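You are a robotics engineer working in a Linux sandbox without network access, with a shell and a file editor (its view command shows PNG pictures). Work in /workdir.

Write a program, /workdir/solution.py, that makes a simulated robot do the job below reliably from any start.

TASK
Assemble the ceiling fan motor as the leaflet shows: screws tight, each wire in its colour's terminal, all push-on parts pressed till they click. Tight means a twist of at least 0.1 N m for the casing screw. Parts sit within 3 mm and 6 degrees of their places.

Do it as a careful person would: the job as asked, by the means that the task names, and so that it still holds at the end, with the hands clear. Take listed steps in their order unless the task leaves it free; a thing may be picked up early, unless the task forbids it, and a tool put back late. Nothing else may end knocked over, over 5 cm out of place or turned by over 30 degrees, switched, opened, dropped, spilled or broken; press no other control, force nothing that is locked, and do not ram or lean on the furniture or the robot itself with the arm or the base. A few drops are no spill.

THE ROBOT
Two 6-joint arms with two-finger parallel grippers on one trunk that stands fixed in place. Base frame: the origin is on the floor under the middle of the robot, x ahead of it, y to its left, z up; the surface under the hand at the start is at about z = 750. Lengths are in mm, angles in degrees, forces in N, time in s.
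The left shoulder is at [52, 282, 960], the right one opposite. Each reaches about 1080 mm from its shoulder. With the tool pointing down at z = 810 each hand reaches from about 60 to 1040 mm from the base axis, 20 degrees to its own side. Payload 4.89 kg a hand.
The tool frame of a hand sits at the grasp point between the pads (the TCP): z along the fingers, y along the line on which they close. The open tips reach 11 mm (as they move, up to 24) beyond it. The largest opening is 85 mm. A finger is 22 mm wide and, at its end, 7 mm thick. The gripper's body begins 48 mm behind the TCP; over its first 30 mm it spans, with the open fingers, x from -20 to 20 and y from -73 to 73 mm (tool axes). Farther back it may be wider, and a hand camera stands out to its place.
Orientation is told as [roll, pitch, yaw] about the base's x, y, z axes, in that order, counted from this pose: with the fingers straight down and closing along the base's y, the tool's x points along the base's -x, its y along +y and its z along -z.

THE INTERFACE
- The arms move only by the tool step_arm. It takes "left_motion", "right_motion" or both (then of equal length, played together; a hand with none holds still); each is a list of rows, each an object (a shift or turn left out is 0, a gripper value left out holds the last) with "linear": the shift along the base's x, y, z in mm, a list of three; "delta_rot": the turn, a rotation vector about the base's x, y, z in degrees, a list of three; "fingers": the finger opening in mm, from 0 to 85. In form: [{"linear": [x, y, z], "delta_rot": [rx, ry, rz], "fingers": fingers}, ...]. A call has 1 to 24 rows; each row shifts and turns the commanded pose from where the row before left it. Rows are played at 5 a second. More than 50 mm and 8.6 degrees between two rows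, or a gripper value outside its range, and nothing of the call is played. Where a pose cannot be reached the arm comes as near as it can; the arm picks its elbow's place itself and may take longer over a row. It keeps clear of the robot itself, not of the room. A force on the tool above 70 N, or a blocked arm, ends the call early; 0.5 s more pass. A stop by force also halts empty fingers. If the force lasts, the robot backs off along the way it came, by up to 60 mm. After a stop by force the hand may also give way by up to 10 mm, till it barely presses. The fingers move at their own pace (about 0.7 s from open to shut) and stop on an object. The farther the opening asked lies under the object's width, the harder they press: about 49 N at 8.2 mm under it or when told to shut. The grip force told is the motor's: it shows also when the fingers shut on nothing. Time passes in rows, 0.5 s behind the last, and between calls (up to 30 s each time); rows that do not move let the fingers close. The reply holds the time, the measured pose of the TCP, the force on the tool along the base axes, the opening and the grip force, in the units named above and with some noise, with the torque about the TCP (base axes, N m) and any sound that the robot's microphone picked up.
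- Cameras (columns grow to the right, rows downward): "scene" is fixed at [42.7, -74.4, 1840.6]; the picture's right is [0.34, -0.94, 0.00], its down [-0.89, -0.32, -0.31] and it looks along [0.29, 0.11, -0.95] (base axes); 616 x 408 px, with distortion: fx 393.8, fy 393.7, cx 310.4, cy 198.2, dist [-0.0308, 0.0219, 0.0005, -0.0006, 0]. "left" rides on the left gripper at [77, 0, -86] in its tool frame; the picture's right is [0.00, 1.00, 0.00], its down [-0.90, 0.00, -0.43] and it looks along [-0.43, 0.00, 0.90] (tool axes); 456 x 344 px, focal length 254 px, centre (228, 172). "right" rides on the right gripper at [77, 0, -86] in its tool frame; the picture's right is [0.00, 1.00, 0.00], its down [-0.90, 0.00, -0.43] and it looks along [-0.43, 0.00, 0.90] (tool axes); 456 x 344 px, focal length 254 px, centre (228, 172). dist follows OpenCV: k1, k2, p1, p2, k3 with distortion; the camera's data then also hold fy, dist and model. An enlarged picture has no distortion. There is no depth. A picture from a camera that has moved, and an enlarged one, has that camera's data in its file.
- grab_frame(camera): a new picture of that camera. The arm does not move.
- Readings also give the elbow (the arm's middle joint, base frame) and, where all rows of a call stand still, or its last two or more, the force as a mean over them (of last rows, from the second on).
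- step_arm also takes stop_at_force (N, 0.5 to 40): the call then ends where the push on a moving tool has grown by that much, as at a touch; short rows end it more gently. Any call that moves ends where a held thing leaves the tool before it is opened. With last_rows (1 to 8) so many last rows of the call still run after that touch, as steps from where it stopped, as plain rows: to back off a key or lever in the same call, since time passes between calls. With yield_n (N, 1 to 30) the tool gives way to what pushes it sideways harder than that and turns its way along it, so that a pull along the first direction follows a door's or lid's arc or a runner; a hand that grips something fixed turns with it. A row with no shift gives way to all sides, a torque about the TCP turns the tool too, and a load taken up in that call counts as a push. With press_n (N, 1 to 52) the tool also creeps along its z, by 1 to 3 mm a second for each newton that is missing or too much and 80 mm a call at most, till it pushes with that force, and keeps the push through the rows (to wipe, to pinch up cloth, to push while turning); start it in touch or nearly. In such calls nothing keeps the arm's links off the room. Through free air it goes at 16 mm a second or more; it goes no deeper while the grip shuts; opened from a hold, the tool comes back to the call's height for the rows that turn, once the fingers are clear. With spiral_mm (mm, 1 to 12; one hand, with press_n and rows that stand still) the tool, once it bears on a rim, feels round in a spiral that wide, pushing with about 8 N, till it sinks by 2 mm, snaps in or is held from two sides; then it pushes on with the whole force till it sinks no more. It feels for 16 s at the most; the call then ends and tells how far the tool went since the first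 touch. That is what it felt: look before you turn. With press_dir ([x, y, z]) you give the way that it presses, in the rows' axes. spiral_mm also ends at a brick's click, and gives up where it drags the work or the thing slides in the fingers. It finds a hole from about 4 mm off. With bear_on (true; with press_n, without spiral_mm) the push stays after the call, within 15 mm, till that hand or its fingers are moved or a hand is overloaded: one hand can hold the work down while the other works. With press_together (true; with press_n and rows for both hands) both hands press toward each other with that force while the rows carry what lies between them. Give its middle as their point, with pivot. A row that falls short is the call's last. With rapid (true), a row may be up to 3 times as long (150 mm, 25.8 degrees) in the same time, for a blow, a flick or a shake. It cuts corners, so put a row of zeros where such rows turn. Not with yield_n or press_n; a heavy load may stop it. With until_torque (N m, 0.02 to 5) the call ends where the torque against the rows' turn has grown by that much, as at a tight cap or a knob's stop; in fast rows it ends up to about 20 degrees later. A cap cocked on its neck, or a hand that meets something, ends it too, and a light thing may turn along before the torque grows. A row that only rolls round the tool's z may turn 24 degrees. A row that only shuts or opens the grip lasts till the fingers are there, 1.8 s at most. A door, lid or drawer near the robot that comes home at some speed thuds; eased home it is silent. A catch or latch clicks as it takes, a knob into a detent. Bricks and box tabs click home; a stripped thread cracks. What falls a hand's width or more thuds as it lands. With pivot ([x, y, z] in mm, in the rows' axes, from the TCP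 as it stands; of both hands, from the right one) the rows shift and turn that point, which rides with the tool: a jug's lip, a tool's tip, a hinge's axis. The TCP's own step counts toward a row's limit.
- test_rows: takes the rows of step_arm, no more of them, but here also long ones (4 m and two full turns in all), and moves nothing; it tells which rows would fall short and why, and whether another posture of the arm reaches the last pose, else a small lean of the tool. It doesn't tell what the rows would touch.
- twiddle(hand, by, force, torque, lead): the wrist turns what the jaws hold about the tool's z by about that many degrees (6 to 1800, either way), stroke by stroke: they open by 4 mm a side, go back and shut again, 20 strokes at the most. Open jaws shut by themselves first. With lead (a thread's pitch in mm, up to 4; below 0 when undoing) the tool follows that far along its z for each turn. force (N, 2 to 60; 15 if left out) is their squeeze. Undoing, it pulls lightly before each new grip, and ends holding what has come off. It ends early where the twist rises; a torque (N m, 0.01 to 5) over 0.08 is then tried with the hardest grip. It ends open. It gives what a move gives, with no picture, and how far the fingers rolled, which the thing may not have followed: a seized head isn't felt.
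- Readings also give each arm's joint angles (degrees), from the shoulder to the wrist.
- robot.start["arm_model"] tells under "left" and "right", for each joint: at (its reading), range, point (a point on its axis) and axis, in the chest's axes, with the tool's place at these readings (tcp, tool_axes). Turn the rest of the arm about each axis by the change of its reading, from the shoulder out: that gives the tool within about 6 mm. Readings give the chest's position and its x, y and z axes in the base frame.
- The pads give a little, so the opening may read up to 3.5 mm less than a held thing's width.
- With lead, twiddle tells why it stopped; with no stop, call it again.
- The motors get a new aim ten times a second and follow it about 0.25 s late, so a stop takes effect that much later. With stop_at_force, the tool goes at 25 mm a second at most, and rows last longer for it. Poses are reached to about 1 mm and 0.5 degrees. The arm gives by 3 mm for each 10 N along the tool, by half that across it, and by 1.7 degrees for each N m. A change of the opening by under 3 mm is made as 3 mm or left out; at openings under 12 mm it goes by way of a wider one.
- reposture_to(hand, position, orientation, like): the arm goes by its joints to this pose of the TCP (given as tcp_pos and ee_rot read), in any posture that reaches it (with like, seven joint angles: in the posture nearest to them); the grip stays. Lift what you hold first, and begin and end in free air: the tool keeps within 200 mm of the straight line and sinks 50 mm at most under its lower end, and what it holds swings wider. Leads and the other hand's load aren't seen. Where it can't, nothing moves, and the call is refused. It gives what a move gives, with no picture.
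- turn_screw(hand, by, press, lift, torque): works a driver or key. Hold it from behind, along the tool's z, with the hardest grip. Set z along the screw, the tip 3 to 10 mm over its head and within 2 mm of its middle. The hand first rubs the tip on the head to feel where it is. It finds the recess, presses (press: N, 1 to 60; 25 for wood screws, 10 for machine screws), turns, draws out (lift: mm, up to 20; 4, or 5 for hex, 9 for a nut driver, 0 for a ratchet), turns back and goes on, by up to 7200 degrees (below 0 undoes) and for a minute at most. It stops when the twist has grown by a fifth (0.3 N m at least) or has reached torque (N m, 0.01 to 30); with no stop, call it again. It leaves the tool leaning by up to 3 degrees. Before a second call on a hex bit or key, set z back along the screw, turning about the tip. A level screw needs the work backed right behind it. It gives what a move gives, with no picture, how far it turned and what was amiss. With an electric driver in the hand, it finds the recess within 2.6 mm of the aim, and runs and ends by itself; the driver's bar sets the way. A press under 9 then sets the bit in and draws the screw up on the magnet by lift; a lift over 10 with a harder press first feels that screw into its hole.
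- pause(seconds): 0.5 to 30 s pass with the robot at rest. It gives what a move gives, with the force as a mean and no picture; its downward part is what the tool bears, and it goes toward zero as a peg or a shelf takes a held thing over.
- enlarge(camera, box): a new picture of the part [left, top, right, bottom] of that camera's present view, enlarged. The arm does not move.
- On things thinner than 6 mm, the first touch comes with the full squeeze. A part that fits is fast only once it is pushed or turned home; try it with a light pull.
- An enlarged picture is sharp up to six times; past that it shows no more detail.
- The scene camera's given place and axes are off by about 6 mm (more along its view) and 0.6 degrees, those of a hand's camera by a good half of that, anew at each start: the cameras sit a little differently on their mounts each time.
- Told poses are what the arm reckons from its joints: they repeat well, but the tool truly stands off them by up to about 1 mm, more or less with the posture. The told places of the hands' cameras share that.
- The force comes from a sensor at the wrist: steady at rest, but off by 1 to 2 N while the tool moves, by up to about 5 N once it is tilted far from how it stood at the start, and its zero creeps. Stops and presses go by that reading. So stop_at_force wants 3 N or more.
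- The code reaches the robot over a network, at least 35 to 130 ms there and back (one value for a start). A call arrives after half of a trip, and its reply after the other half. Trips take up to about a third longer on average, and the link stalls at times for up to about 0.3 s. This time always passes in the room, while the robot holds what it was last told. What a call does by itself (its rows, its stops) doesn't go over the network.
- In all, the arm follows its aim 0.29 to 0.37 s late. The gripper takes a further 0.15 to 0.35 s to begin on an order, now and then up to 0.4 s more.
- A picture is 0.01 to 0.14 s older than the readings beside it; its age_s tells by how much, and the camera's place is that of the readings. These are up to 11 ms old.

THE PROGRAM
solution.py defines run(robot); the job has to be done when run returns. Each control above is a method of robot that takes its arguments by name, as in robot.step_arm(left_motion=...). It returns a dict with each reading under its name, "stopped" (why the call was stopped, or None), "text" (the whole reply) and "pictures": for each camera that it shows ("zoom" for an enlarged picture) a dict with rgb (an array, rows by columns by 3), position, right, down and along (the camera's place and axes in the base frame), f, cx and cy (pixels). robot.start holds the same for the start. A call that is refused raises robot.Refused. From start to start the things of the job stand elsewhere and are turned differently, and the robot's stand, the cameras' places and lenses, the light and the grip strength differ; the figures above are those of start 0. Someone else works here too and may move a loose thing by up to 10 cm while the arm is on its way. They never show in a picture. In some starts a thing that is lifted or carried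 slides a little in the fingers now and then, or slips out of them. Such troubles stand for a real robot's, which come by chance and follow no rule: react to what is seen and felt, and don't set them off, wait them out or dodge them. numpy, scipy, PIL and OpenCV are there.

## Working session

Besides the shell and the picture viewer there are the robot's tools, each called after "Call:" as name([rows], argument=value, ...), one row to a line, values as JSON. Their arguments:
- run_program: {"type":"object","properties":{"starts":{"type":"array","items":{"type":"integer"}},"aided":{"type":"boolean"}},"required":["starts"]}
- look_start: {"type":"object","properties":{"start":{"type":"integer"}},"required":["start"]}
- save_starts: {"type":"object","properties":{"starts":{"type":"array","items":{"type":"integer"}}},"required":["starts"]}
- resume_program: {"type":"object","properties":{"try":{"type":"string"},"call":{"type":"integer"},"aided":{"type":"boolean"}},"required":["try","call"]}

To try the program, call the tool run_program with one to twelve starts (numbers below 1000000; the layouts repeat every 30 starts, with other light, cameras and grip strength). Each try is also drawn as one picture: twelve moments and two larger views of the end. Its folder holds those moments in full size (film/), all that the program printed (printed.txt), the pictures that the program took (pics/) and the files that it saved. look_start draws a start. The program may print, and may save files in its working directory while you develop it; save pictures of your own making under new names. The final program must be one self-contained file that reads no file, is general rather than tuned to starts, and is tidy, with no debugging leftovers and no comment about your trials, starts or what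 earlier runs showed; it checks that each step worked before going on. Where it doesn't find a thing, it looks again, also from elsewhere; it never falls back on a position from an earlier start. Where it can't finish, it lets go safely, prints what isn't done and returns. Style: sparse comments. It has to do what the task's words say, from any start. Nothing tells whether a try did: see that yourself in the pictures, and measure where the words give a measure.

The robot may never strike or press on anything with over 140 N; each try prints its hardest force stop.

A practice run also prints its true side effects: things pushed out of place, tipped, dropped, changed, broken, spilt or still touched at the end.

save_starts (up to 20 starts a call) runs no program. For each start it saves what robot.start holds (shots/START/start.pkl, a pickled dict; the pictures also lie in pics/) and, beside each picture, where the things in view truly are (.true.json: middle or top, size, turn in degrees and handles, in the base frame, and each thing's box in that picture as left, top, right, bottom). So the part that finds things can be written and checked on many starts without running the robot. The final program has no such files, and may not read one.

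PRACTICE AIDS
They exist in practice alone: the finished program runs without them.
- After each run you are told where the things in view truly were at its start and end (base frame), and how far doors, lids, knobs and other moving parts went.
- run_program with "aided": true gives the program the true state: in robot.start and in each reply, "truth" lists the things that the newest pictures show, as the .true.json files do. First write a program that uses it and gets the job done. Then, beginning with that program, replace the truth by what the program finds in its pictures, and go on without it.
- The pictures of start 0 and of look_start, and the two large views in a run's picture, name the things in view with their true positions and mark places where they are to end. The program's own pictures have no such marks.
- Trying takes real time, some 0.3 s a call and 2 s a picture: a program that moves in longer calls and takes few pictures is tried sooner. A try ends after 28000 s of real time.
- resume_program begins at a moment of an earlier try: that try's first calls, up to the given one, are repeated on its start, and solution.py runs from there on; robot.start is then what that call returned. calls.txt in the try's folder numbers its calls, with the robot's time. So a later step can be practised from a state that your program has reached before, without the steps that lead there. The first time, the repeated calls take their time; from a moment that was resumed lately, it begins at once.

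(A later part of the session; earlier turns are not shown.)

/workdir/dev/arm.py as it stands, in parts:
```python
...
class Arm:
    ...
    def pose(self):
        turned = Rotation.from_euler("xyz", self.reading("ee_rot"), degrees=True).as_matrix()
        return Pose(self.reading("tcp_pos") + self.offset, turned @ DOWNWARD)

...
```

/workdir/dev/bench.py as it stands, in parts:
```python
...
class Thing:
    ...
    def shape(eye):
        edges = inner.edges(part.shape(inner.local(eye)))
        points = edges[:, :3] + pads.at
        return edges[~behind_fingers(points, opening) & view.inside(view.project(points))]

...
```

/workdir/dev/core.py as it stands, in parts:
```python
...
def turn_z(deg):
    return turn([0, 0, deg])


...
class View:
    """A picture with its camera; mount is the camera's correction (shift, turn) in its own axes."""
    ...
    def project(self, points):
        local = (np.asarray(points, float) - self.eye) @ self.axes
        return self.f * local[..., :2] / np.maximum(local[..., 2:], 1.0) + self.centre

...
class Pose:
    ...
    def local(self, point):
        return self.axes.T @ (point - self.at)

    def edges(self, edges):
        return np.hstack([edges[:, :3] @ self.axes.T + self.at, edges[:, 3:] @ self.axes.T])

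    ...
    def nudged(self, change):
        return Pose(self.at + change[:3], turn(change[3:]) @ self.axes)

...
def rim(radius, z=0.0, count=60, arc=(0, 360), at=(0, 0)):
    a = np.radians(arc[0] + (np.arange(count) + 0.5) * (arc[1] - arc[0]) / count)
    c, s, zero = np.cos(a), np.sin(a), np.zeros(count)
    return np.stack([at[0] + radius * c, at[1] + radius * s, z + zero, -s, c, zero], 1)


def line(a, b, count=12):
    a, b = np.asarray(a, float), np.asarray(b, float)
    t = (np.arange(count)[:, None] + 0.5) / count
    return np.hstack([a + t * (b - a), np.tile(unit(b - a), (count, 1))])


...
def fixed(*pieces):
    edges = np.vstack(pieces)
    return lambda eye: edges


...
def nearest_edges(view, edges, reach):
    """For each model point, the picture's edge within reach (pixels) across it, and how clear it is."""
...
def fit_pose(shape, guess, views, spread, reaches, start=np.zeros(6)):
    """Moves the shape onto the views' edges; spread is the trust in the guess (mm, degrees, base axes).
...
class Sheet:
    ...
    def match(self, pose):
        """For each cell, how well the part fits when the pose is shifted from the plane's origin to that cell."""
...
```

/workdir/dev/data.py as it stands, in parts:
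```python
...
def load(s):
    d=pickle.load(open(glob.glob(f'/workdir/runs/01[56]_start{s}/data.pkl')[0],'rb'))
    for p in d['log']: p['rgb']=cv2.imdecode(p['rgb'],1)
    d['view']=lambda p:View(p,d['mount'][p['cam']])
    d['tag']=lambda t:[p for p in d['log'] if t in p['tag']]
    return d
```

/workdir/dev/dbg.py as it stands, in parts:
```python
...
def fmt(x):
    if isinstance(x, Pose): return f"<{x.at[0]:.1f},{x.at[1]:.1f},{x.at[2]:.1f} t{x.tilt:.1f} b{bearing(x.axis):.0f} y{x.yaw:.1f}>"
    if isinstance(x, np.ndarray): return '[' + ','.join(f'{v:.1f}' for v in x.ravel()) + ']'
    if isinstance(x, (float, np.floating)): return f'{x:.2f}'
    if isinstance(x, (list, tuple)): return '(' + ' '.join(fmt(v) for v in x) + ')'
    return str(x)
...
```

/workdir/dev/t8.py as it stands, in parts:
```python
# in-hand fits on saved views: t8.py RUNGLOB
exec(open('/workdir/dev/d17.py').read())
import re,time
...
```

View /workdir/runs/023_start1/film.png

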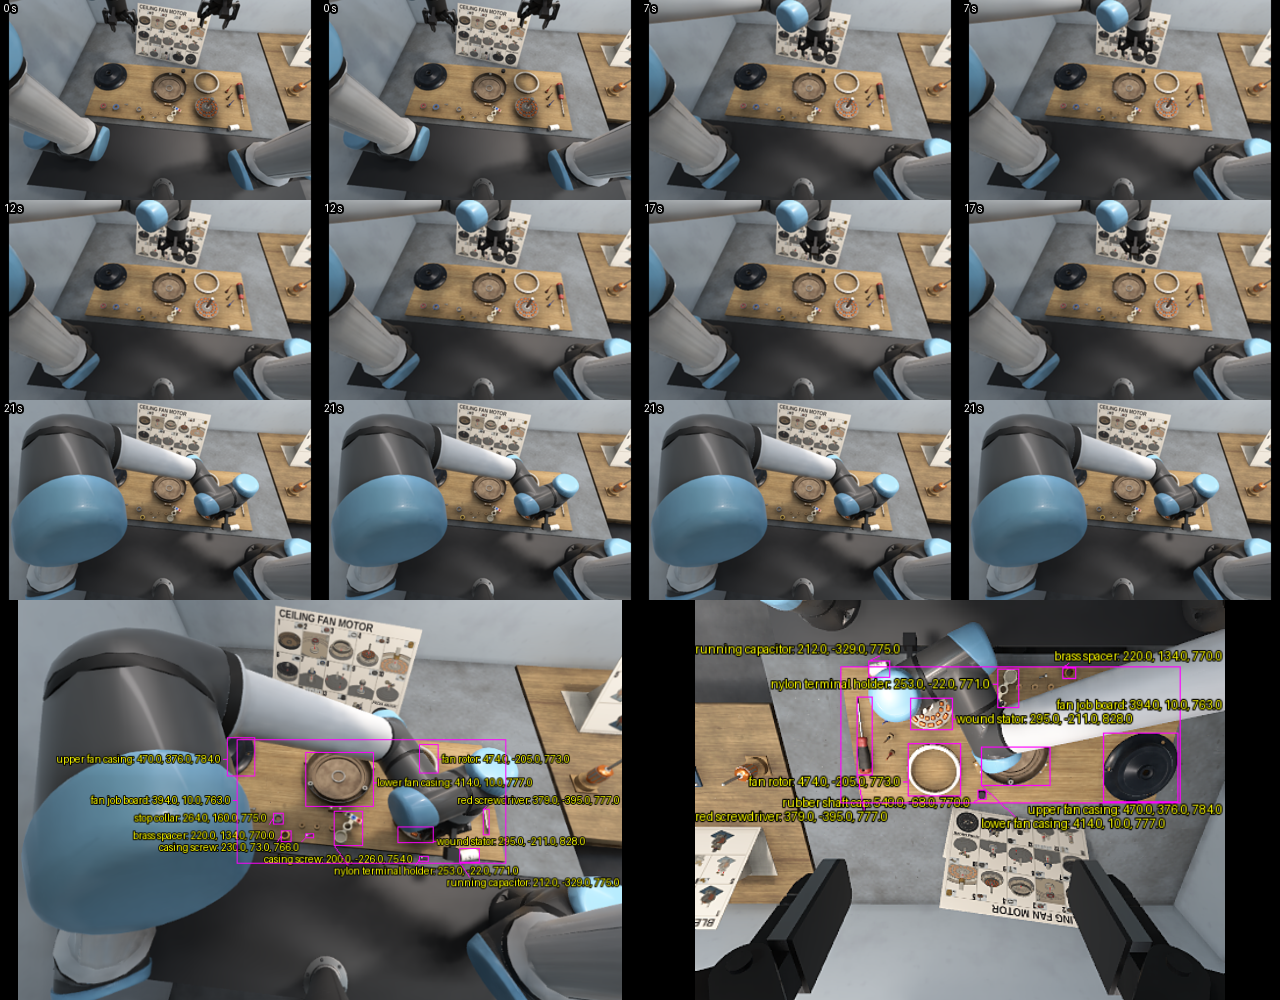

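```bash
cd /workdir
for s in 0 2 8 3 5; do echo "== $s"; grep -E '^#' runs/018_start$s/log.txt | grep -E 'casing <|measure|insert|spiral|pushed|thumb' | sed -E 's/ t[0-9]+ / /; s/ b-?[0-9]+ y/ y/g' | awk '{ if ($2=="measure") { n=NF; printf "\n%s %s %s %s %s %s", $1,$3,$(n-3),$(n-2),$(n-1),$n } else if ($2=="casing") printf "%s %s %s",$3,$4,$5; else printf " | %s %s %s %s %s",$2,$3,($2=="insert"||$2=="pushed"||$2=="thumb"?$4:""),($2=="thumb"?$5:""),"" }'; echo; done
```

```text
== 0
<463.7,110.0,773.6 t0.4 y0.0> | insert False 1.98   | pushed False 1.98   | thumb True 1.34 -0.06 
#98 red <463.7,110.0,777.5 t0.5 y0.0> 0.94 | insert False 0.47   | pushed False 0.27  
#127 rotor <464.1,110.8,794.9 t0.7 y-0.0> 0.77
#132 red <463.8,110.0,777.2 t0.2 y-0.0> 0.93 | insert False 0.92   | pushed False 1.01  
#164 stator <464.3,109.9,792.3 t0.2 y-0.0> 0.74
#169 shaft <464.5,110.1,888.5 t1.5 y-0.0> 0.71 | insert False 14.31   | pushed False 14.31  
#196 spacer <464.0,109.8,804.7 t0.7 y0.0> 0.52 | in hand    | insert False -2.08   | pushed False -8.88  
#236 upper <465.6,109.7,793.8 t0.3 y0.3> 0.66
#241 shaft <464.2,109.8,889.5 t1.3 y-0.0> 0.82 | insert False 1.68   | pushed False 1.68   | thumb True 1.34 0.24 
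#286 blue <464.3,109.6,837.0 t0.3 y-0.0> 0.54
#292 shaft <464.3,110.1,889.7 t1.3 y-0.0> 0.86 | insert False 0.66   | pushed False -2.04   | thumb False -0.18 -0.18 
#333 stop <465.8,109.6,844.2 t1.4 y0.0> 0.40 | insert True 14.56   | spiral 7.67    | after spiral    | pushed True 2.37  
#366 terminal <464.7,109.4,864.5 t1.5 y-0.8> 0.66 | insert True 7.00   | spiral 3.50    | after spiral    | pushed True 0.30  
#409 capacitor <466.8,144.5,873.9 t0.4 y0.0> 0.68 | insert False 1.69   | pushed True 1.09  
#439 red <446.6,78.8,883.4 t1.2 y0.0> 0.31 | insert True 1.80   | pushed False 0.60  
#471 blue <464.6,76.7,886.4 t0.5 y0.0> 0.34 | insert False 0.71   | pushed False -0.09  
#512 black <478.4,77.6,884.1 t1.4 y0.0> 0.39
#518 shaft <464.9,110.5,890.0 t1.1 y-0.0> 0.82
== 2
<463.8,10.2,773.2 t0.5 y0.2> | insert False 1.94   | pushed False 1.94   | thumb True 1.24 0.14 
#98 red <464.0,9.9,777.1 t0.4 y-0.0> 0.93 | insert False 1.49   | pushed False 1.71  
#126 rotor <464.0,9.9,795.0 t0.1 y0.0> 0.81
#131 red <464.4,9.7,776.4 t1.0 y-0.0> 0.51 | insert False 1.38   | pushed False 1.08  
#162 stator <464.5,10.1,791.5 t0.1 y-0.0> 0.77
#167 shaft <464.5,9.6,888.4 t1.0 y-0.0> 0.77 | insert False 13.37   | pushed False 13.37  
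#193 spacer <464.4,9.9,804.5 t0.9 y0.0> 0.38 | in hand    | insert False -1.97   | pushed False -7.97  
#226 upper <464.5,9.8,793.7 t0.2 y-0.1> 0.74
#231 shaft <464.3,8.5,889.4 t1.1 y0.0> 0.72 | insert False 0.32   | pushed False 0.32   | thumb True 0.59 -0.61 
#264 blue <464.4,9.0,836.9 t0.4 y-0.0> 0.49
#270 shaft <464.6,8.6,889.6 t1.7 y-0.0> 0.86 | insert False 0.13   | pushed False -1.37   | thumb False -0.56 -0.46 
#310 stop <468.1,8.8,837.0 t1.0 y-0.0> 0.40 | insert True 21.02   | spiral 15.42    | after spiral    | pushed True 9.42  
#345 terminal <466.4,9.2,862.2 t2.4 y-0.4> 0.51 | insert True 6.17   | spiral 1.76    | after spiral    | pushed False 0.16   | thumb False 2.28 2.28 
#410 capacitor <467.3,45.4,871.2 t1.1 y0.0> 0.67 | insert True 11.62   | spiral 1.62    | after spiral    | pushed False 0.52  
#444 red <447.5,-23.6,882.6 t1.1 y-0.0> 0.34 | insert False 1.63   | pushed True 0.73  
#474 blue <465.2,-24.2,886.7 t0.3 y0.0> 0.42 | insert True 2.41   | pushed True 1.71  
#504 black <481.7,-21.3,881.4 t1.5 y0.0> 0.70
#510 shaft <465.6,9.3,888.3 t0.1 y-0.0> 0.75
== 8
<463.8,9.8,772.9 t0.4 y0.3> | insert False 2.80   | pushed False 2.80   | thumb True 2.26 1.16 
#96 red <464.1,9.6,777.4 t1.2 y0.0> 0.94 | insert False 1.51   | pushed False 1.73  
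#125 rotor <464.8,8.9,794.8 t0.2 y0.0> 0.83
#130 red <464.4,9.6,776.4 t1.3 y-0.0> 0.93 | insert False 0.97   | pushed False 0.87  
#202 stator <464.2,9.5,791.1 t0.1 y0.0> 0.76
#207 shaft <464.4,9.5,888.7 t1.8 y-0.0> 0.78 | insert False 14.58   | pushed False 14.58  
#233 spacer <464.6,9.3,803.8 t1.2 y-0.0> 0.61 | in hand    | insert False -2.53   | pushed False -7.33  
#266 upper <464.3,7.8,793.8 t0.2 y-0.4> 0.68
#271 shaft <465.7,9.4,889.0 t0.8 y-0.0> 0.71 | insert False 1.25   | pushed False 1.25   | thumb True 0.53 -0.37 
#304 blue <465.9,9.1,837.2 t0.3 y-0.0> 0.55
#310 shaft <465.8,9.4,889.8 t0.5 y-0.0> 0.87 | insert False -0.33   | pushed False -1.23   | thumb False -0.64 -0.84 
#350 stop <471.9,7.9,833.1 t2.7 y-0.0> 0.47 | insert True 24.47   | spiral 19.17    | after spiral    | pushed True 11.88  
#385 terminal <469.7,8.9,853.7 t2.3 y-0.2> 0.30 | insert True 23.50   | spiral 12.61    | after spiral    | pushed False 11.21   | thumb False 13.45 10.85 
#439 capacitor <466.3,42.3,871.8 t1.7 y0.0> 0.46 | insert True 21.69   | spiral 12.19    | after spiral    | pushed False 10.19  
#472 red <451.9,-24.1,883.1 t0.9 y0.0> 0.34 | insert True 12.96   | spiral 13.06    | after spiral    | pushed False 11.56  
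#507 blue <466.2,-20.2,876.1 t1.4 y-0.0> 0.31 | insert True 23.26   | spiral 12.46    | after spiral    | pushed False 10.75  
#542 black <484.3,-18.4,870.1 t1.6 y-0.0> 0.41
#548 shaft <466.4,10.5,888.6 t1.3 y-0.0> 0.85
== 3
<564.1,-39.8,772.7 t0.3 y0.2> | insert True 4.18   | pushed False 4.18   | thumb True 1.13 -0.17 
#88 red <564.0,-39.8,776.8 t0.2 y0.0> 0.94 | insert False 1.04   | pushed False 1.60  
#117 rotor <565.2,-39.6,794.5 t0.5 y0.0> 0.84
#122 red <564.4,-39.8,776.5 t0.1 y0.0> 0.92 | insert False 1.04   | pushed False 0.84  
#153 stator <565.0,-40.2,791.1 t0.4 y-0.0> 0.77
#158 shaft <564.6,-39.8,888.4 t0.9 y-0.0> 0.81 | insert False 13.88   | pushed False 13.88  
#187 spacer <564.3,-40.1,804.5 t0.4 y0.0> 0.48 | in hand    | insert False -1.82   | pushed False -8.62  
#219 upper <565.2,-38.4,793.6 t0.4 y0.3> 0.75
#224 shaft <564.6,-40.3,888.3 t0.4 y0.0> 0.84 | insert False 0.51   | pushed False 0.51   | thumb True 0.56 -0.64 
#257 blue <564.9,-40.0,836.6 t1.2 y-0.0> 0.55
#263 shaft <564.9,-40.3,888.4 t0.5 y0.0> 0.86
#268 screw <651.7,-39.7,791.7 t2.0 y-0.0> 0.70 | insert False -1.52   | pushed False -1.42  
#308 screw <651.5,-41.2,793.8 t1.1 y-0.0> 0.52
#314 screw <520.8,35.1,792.1 t1.5 y0.0> 0.81 | insert False -0.70   | pushed False -0.80  
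#354 screw <520.7,35.1,796.6 t1.0 y-0.0> 0.62
#360 screw <520.7,-115.9,792.5 t2.0 y0.0> 0.87 | insert False -0.90   | pushed False -1.80  
#423 screw <520.1,-115.7,794.8 t1.7 y0.0> 0.57
== 5
<564.0,60.9,774.0 t0.5 y0.3> | insert False 0.83   | pushed False 0.83   | thumb True 0.80 -0.40 
#86 red <564.5,60.6,777.5 t0.2 y-0.0> 0.94 | insert False 0.71   | pushed False 0.67  
#115 rotor <565.2,60.6,795.3 t0.5 y-0.0> 0.82
#120 red <564.5,60.5,777.8 t0.7 y-0.0> 0.94 | insert False 2.29   | pushed False 2.29  
#152 stator <564.5,60.7,792.0 t0.3 y-0.0> 0.75
#157 shaft <564.4,60.6,889.6 t0.7 y0.0> 0.84 | insert False 13.12   | pushed False 13.12  
#182 spacer <564.5,60.4,805.0 t1.2 y0.0> 0.50 | in hand    | insert False -1.76   | pushed False -4.96  
#215 upper <563.4,60.6,794.3 t0.2 y-0.2> 0.75
#220 shaft <564.5,60.5,890.1 t0.4 y0.0> 0.83 | insert False 0.49   | pushed False 0.49   | thumb True 0.90 -0.60 
#253 blue <564.8,60.6,837.6 t2.6 y-0.0> 0.60
#259 shaft <564.8,60.4,890.2 t0.9 y0.0> 0.83
#264 screw <652.1,60.5,793.4 t1.4 y-0.0> 0.64 | insert False -1.49   | pushed False -1.59  
#325 screw <651.5,58.6,794.6 t0.5 y0.0> 0.66
#331 screw <521.2,135.2,794.3 t1.7 y0.0> 0.79 | insert False -1.19   | pushed False -1.69  
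#371 screw <521.1,135.1,797.0 t0.9 y-0.0> 0.68
#377 screw <520.7,-15.8,793.7 t1.2 y-0.0> 0.88 | insert True -1.79   | pushed False -1.89  
#417 screw <519.7,-14.9,796.3 t2.1 y0.0> 0.65
```

```bash
cd /workdir; cat dev/d17.py; grep -h -A1 -E '(inspect|in hand|measure) terminal' runs/01[78]_start*/log.txt | grep -v '^--' | sed -E 's/ t[0-9]+ / /' | cut -c1-170
```

```text
# survey views of a run: loads pics + state
import pickle,glob,cv2,sys,json
exec(open('/workdir/dev/util.py').read())
for f in ('core','parts','arm','setup','bench'): exec(open(f'/workdir/dev/{f}.py').read())
def runpics(run,s):
    d=f'/workdir/runs/{run:03d}_start{s}'; out=[]
    for f in sorted(glob.glob(d+'/pics/*.png'),key=lambda f:int(f.split('/')[-1].split('_')[0])):
        if f.split('/')[-1].startswith('000'): continue
        p=json.load(open(f[:-4]+'.json')); p['file']=f; out.append(p)
    return out
exec(open('/workdir/dev/dbg.py').read().replace("open('log.txt', 'w', buffering=1)","None"))
class Fitter: pass
def state(run,s,i=0):
    f=sorted(glob.glob(f'/workdir/runs/{run:03d}_start{s}/state*.txt'))[i]
    SEEN.clear(); return unplain(eval(open(f).read())[1],None)
def survey(run,s):
    j=state(run,s); P=runpics(run,s); views=[]
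    for i,p in enumerate(P[:40]):
        if round(p['f'])==254 and i>0 and round(P[i+1]['f'])>400 and len(views)<12:
            arm=j.left if 'left' in p['file'] else j.right
            for q in P[i:i+3]:
                q['rgb']=np.array(Image.open(q['file']).convert('RGB')); views.append(View(q,arm.mount,arm.offset))
    return j,views
#340 inspect terminal holder right <275.0,46.2,779.9 t2.8 b-20 y-52.0> 0.86
   truth nylon terminal holder [280,50,771] z[762,780] tilt 0 yaw -142
#350 in hand terminal holder <-0.1,0.7,10.9 t176.8 b-125 y19.9> <0.5,-0.1,10.6 t177.2 b-63 y144.2> 0.65
   truth nylon terminal holder [465,118,908] z[895,920] tilt 4 yaw -90
#366 measure terminal holder <464.3,110.1,862.2 t0.0 b0 y0.0> <464.7,109.4,864.5 t1.5 b-147 y-0.8> 0.66
   truth nylon terminal holder [465,116,856] z[846,866] tilt 1 yaw -91
#317 inspect terminal holder right <315.5,-24.8,779.0 t1.1 b119 y88.3> 0.83
   truth nylon terminal holder [308,-25,771] z[762,780] tilt 0 yaw -1
#328 in hand terminal holder <-0.7,-0.1,10.7 t178.5 b58 y-153.5> <-0.5,0.2,9.8 t178.7 b108 y-52.9> 0.78
   truth nylon terminal holder [465,15,907] z[898,917] tilt 1 yaw -89
#345 measure terminal holder <464.6,8.6,855.0 t0.0 b0 y0.0> <466.4,9.2,862.2 t2.4 b88 y-0.4> 0.51
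   truth nylon terminal holder [466,16,856] z[846,865] tilt 0 yaw -90
#357 inspect terminal holder right <304.2,-65.4,779.7 t0.2 b-89 y12.2> 0.86
   truth nylon terminal holder [303,-58,771] z[762,780] tilt 0 yaw -78
#368 in hand terminal holder <0.3,0.6,11.4 t179.7 b89 y-91.7> <0.3,0.1,11.0 t179.4 b157 y44.5> 0.79
   truth nylon terminal holder [465,15,907] z[897,916] tilt 0 yaw -90
#385 measure terminal holder <465.8,9.4,851.1 t0.0 b0 y0.0> <469.7,8.9,853.7 t2.3 b-88 y-0.2> 0.30
   truth nylon terminal holder [467,17,856] z[846,865] tilt 0 yaw -90
```

```bash
cd /workdir; n=$(grep -E '^#.*(inspect|in hand|measure) terminal' runs/018_start0/log.txt | sed -E 's/#([0-9]+).*/\1/' | tr '\n' ' '); echo $n; python3 - <<'EOF'
import glob,re
from PIL import Image
fs=[]
for l in open('/workdir/runs/018_start0/log.txt'):
    m=re.match(r'#(\d+) t\d+ (inspect|in hand|measure) terminal',l)
    if m: fs+=sorted(glob.glob(f'/workdir/runs/018_start0/v{int(m[1]):04d}_*.jpg'))
fs+=sorted(glob.glob('/workdir/runs/018_start0/v0512_1.jpg'))
M=Image.new('RGB',(640*3,483*2))
for k,f in enumerate(fs[:6]): M.paste(Image.open(f).resize((640,483),Image.LANCZOS),((k%3)*640,(k//3)*483))
M.save('/workdir/m.png')
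EOF
```

```text
340 350 366
```

View /workdir/m.png

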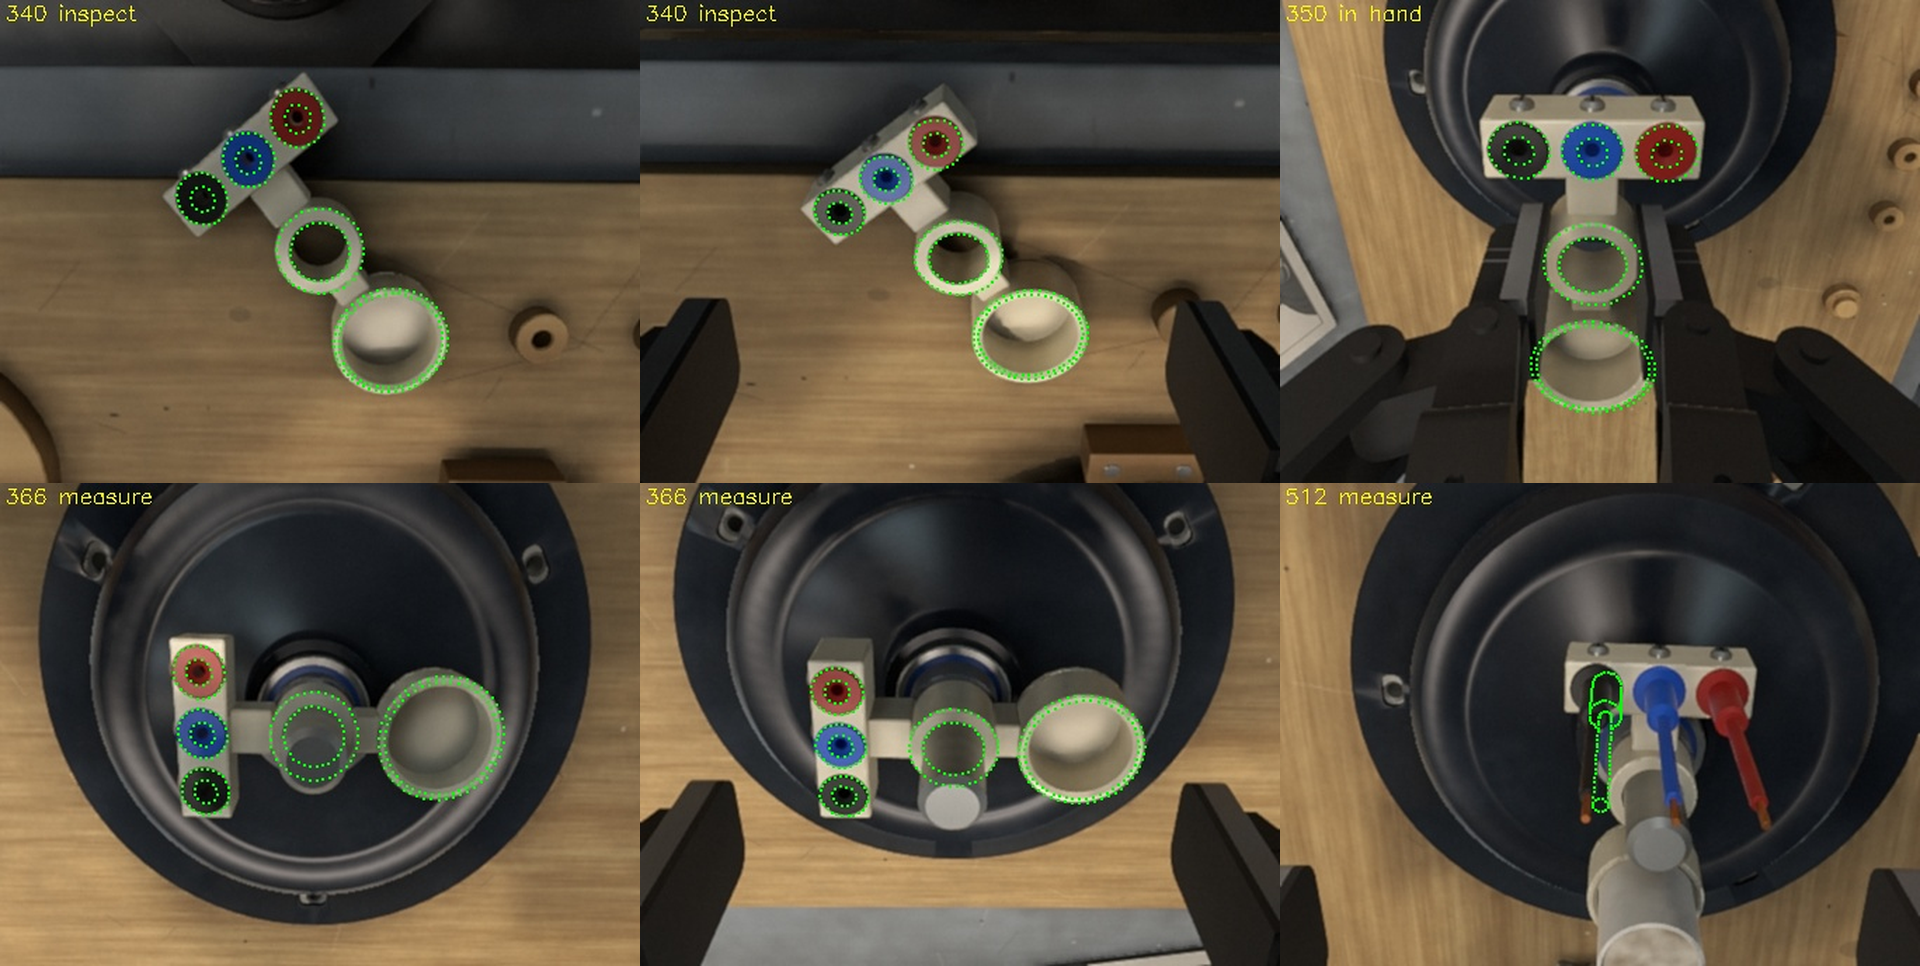

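```bash
cd /workdir; cat >> dev/d17.py <<'EOF'
def shot(f):
    d=pickle.load(open(f,'rb')); vs=[]
    for q in d['views']:
        rgb=cv2.imdecode(q['rgb'],1)
        v=View(dict(rgb=rgb,position=q['eye'],right=q['axes'][:,0],down=q['axes'][:,1],along=q['axes'][:,2],f=q['f'],cx=q['centre'][0]+.5,cy=q['centre'][1]+.5)); vs.append(v)
    d['views']=vs; d['pose']=d['pose'] and Pose(*d['pose']); d['file']=f
    return d
def shots(pattern,what,part):
    import re,os
    for lg in sorted(glob.glob(f'/workdir/runs/{pattern}/log.txt')):
        for l in open(lg):
            m=re.match(rf'#(\d+) t\d+ ({what}) ({part})',l)
            f=m and os.path.dirname(lg)+f'/d{int(m[1]):04d}.pkl'
            if m and os.path.exists(f): yield shot(f)
def draw(view,shape,pose,im=None):
    im=np.clip(view.rgb,0,255).astype(np.uint8).copy() if im is None else im
    for u,w in view.project(pose.edges(shape(pose.local(view.eye)))[:,:3]):
        x,y=int(round(u)),int(round(w))
        if 0<=x<im.shape[1]-1 and 0<=y<im.shape[0]-1: im[y:y+2,x:x+2]=(0,255,0)
    return im
def sheet(ims,cols=4,sc=1.0):
    w,h=int(457*sc),int(345*sc); M=Image.new('RGB',(w*cols,h*((len(ims)+cols-1)//cols)))
    for k,i in enumerate(ims): M.paste(Image.fromarray(i).resize((w,h),Image.LANCZOS),((k%cols)*w,(k//cols)*h))
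    M.save('/workdir/m.png')
EOF
cat > dev/t9.py <<'EOF'
exec(open('/workdir/dev/d17.py').read())
D=list(shots('018*','inspect','terminal'))
def make(p):
    L,y0,y1,zb,zh,zc,yc,rc0,rc1,yt,dx,rt0,rt1,rh0,rh1=p
    c=[(-L,y0,zb),(L,y0,zb),(L,y1,zb),(-L,y1,zb)]
    return np.vstack([rim(rh0,zh,40),rim(rh1,zh,30),*[rim(r,zc,50,at=(0,yc)) for r in (rc0,rc1)],*[rim(r,0,n,at=(x,yt)) for x in (-dx,0,dx) for r,n in ((rt0,26),(rt1,12))],*[line(a,b,n) for a,b,n in zip(c,c[1:]+c[:1],(30,10,30,10))]])
p=np.array([23.4,-37.4,-22.6,-0.4,0,-0.2,34,16.55,15.1,-30,16,6.63,3.23,11.8,8.07])
poses=[Pose(d['pose'].at,turn_z(d['pose'].yaw)) for d in D]
x=np.concatenate([p,np.zeros(4*len(D))])
def P(x,i): return poses[i].nudged(np.array([*x[15+4*i:18+4*i],0,0,x[18+4*i]]))
for reach in (4,3,2,2):
    obs=[[nearest_edges(v,P(x,i).edges(make(x[:15])),reach) for v in d['views']] for i,d in enumerate(D)]
    def res(x):
        E=make(x[:15]); return np.concatenate([((v.project(P(x,i).edges(E)[:,:3])-a)*n).sum(1)*w for i,d in enumerate(D) for v,(a,n,w) in zip(d['views'],obs[i])]+[(x[:15]-p)*0.3])
    x=least_squares(res,x,loss='cauchy',f_scale=0.5).x
print(x[:15].round(2)); print([fmt(P(x,i)) for i in range(len(D))])
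sh=fixed(make(x[:15]))
for i,d in enumerate(D): print(fmt(fit_pose(sh,P(x,i),d['views'],(2,2,3,2,2,2),(1,.7,.5))))
EOF
python3 dev/t9.py
```

```text
[ 24.   -36.98 -22.91  -0.71   0.46   0.27  33.97  16.6   15.08 -29.95  15.98   6.7    3.23  11.82   8.07]
['<275.1,46.2,779.7 t0.0 b0 y-52.1>', '<315.3,-25.4,779.5 t0.0 b0 y89.6>', '<304.2,-65.4,779.4 t0.0 b0 y12.2>']
(<275.0,46.2,779.8 t0.3 b-38 y-52.1> 0.79)
(<315.3,-25.4,779.5 t0.3 b-95 y89.6> 0.82)
(<304.2,-65.4,779.4 t0.2 b9 y12.2> 0.86)
```

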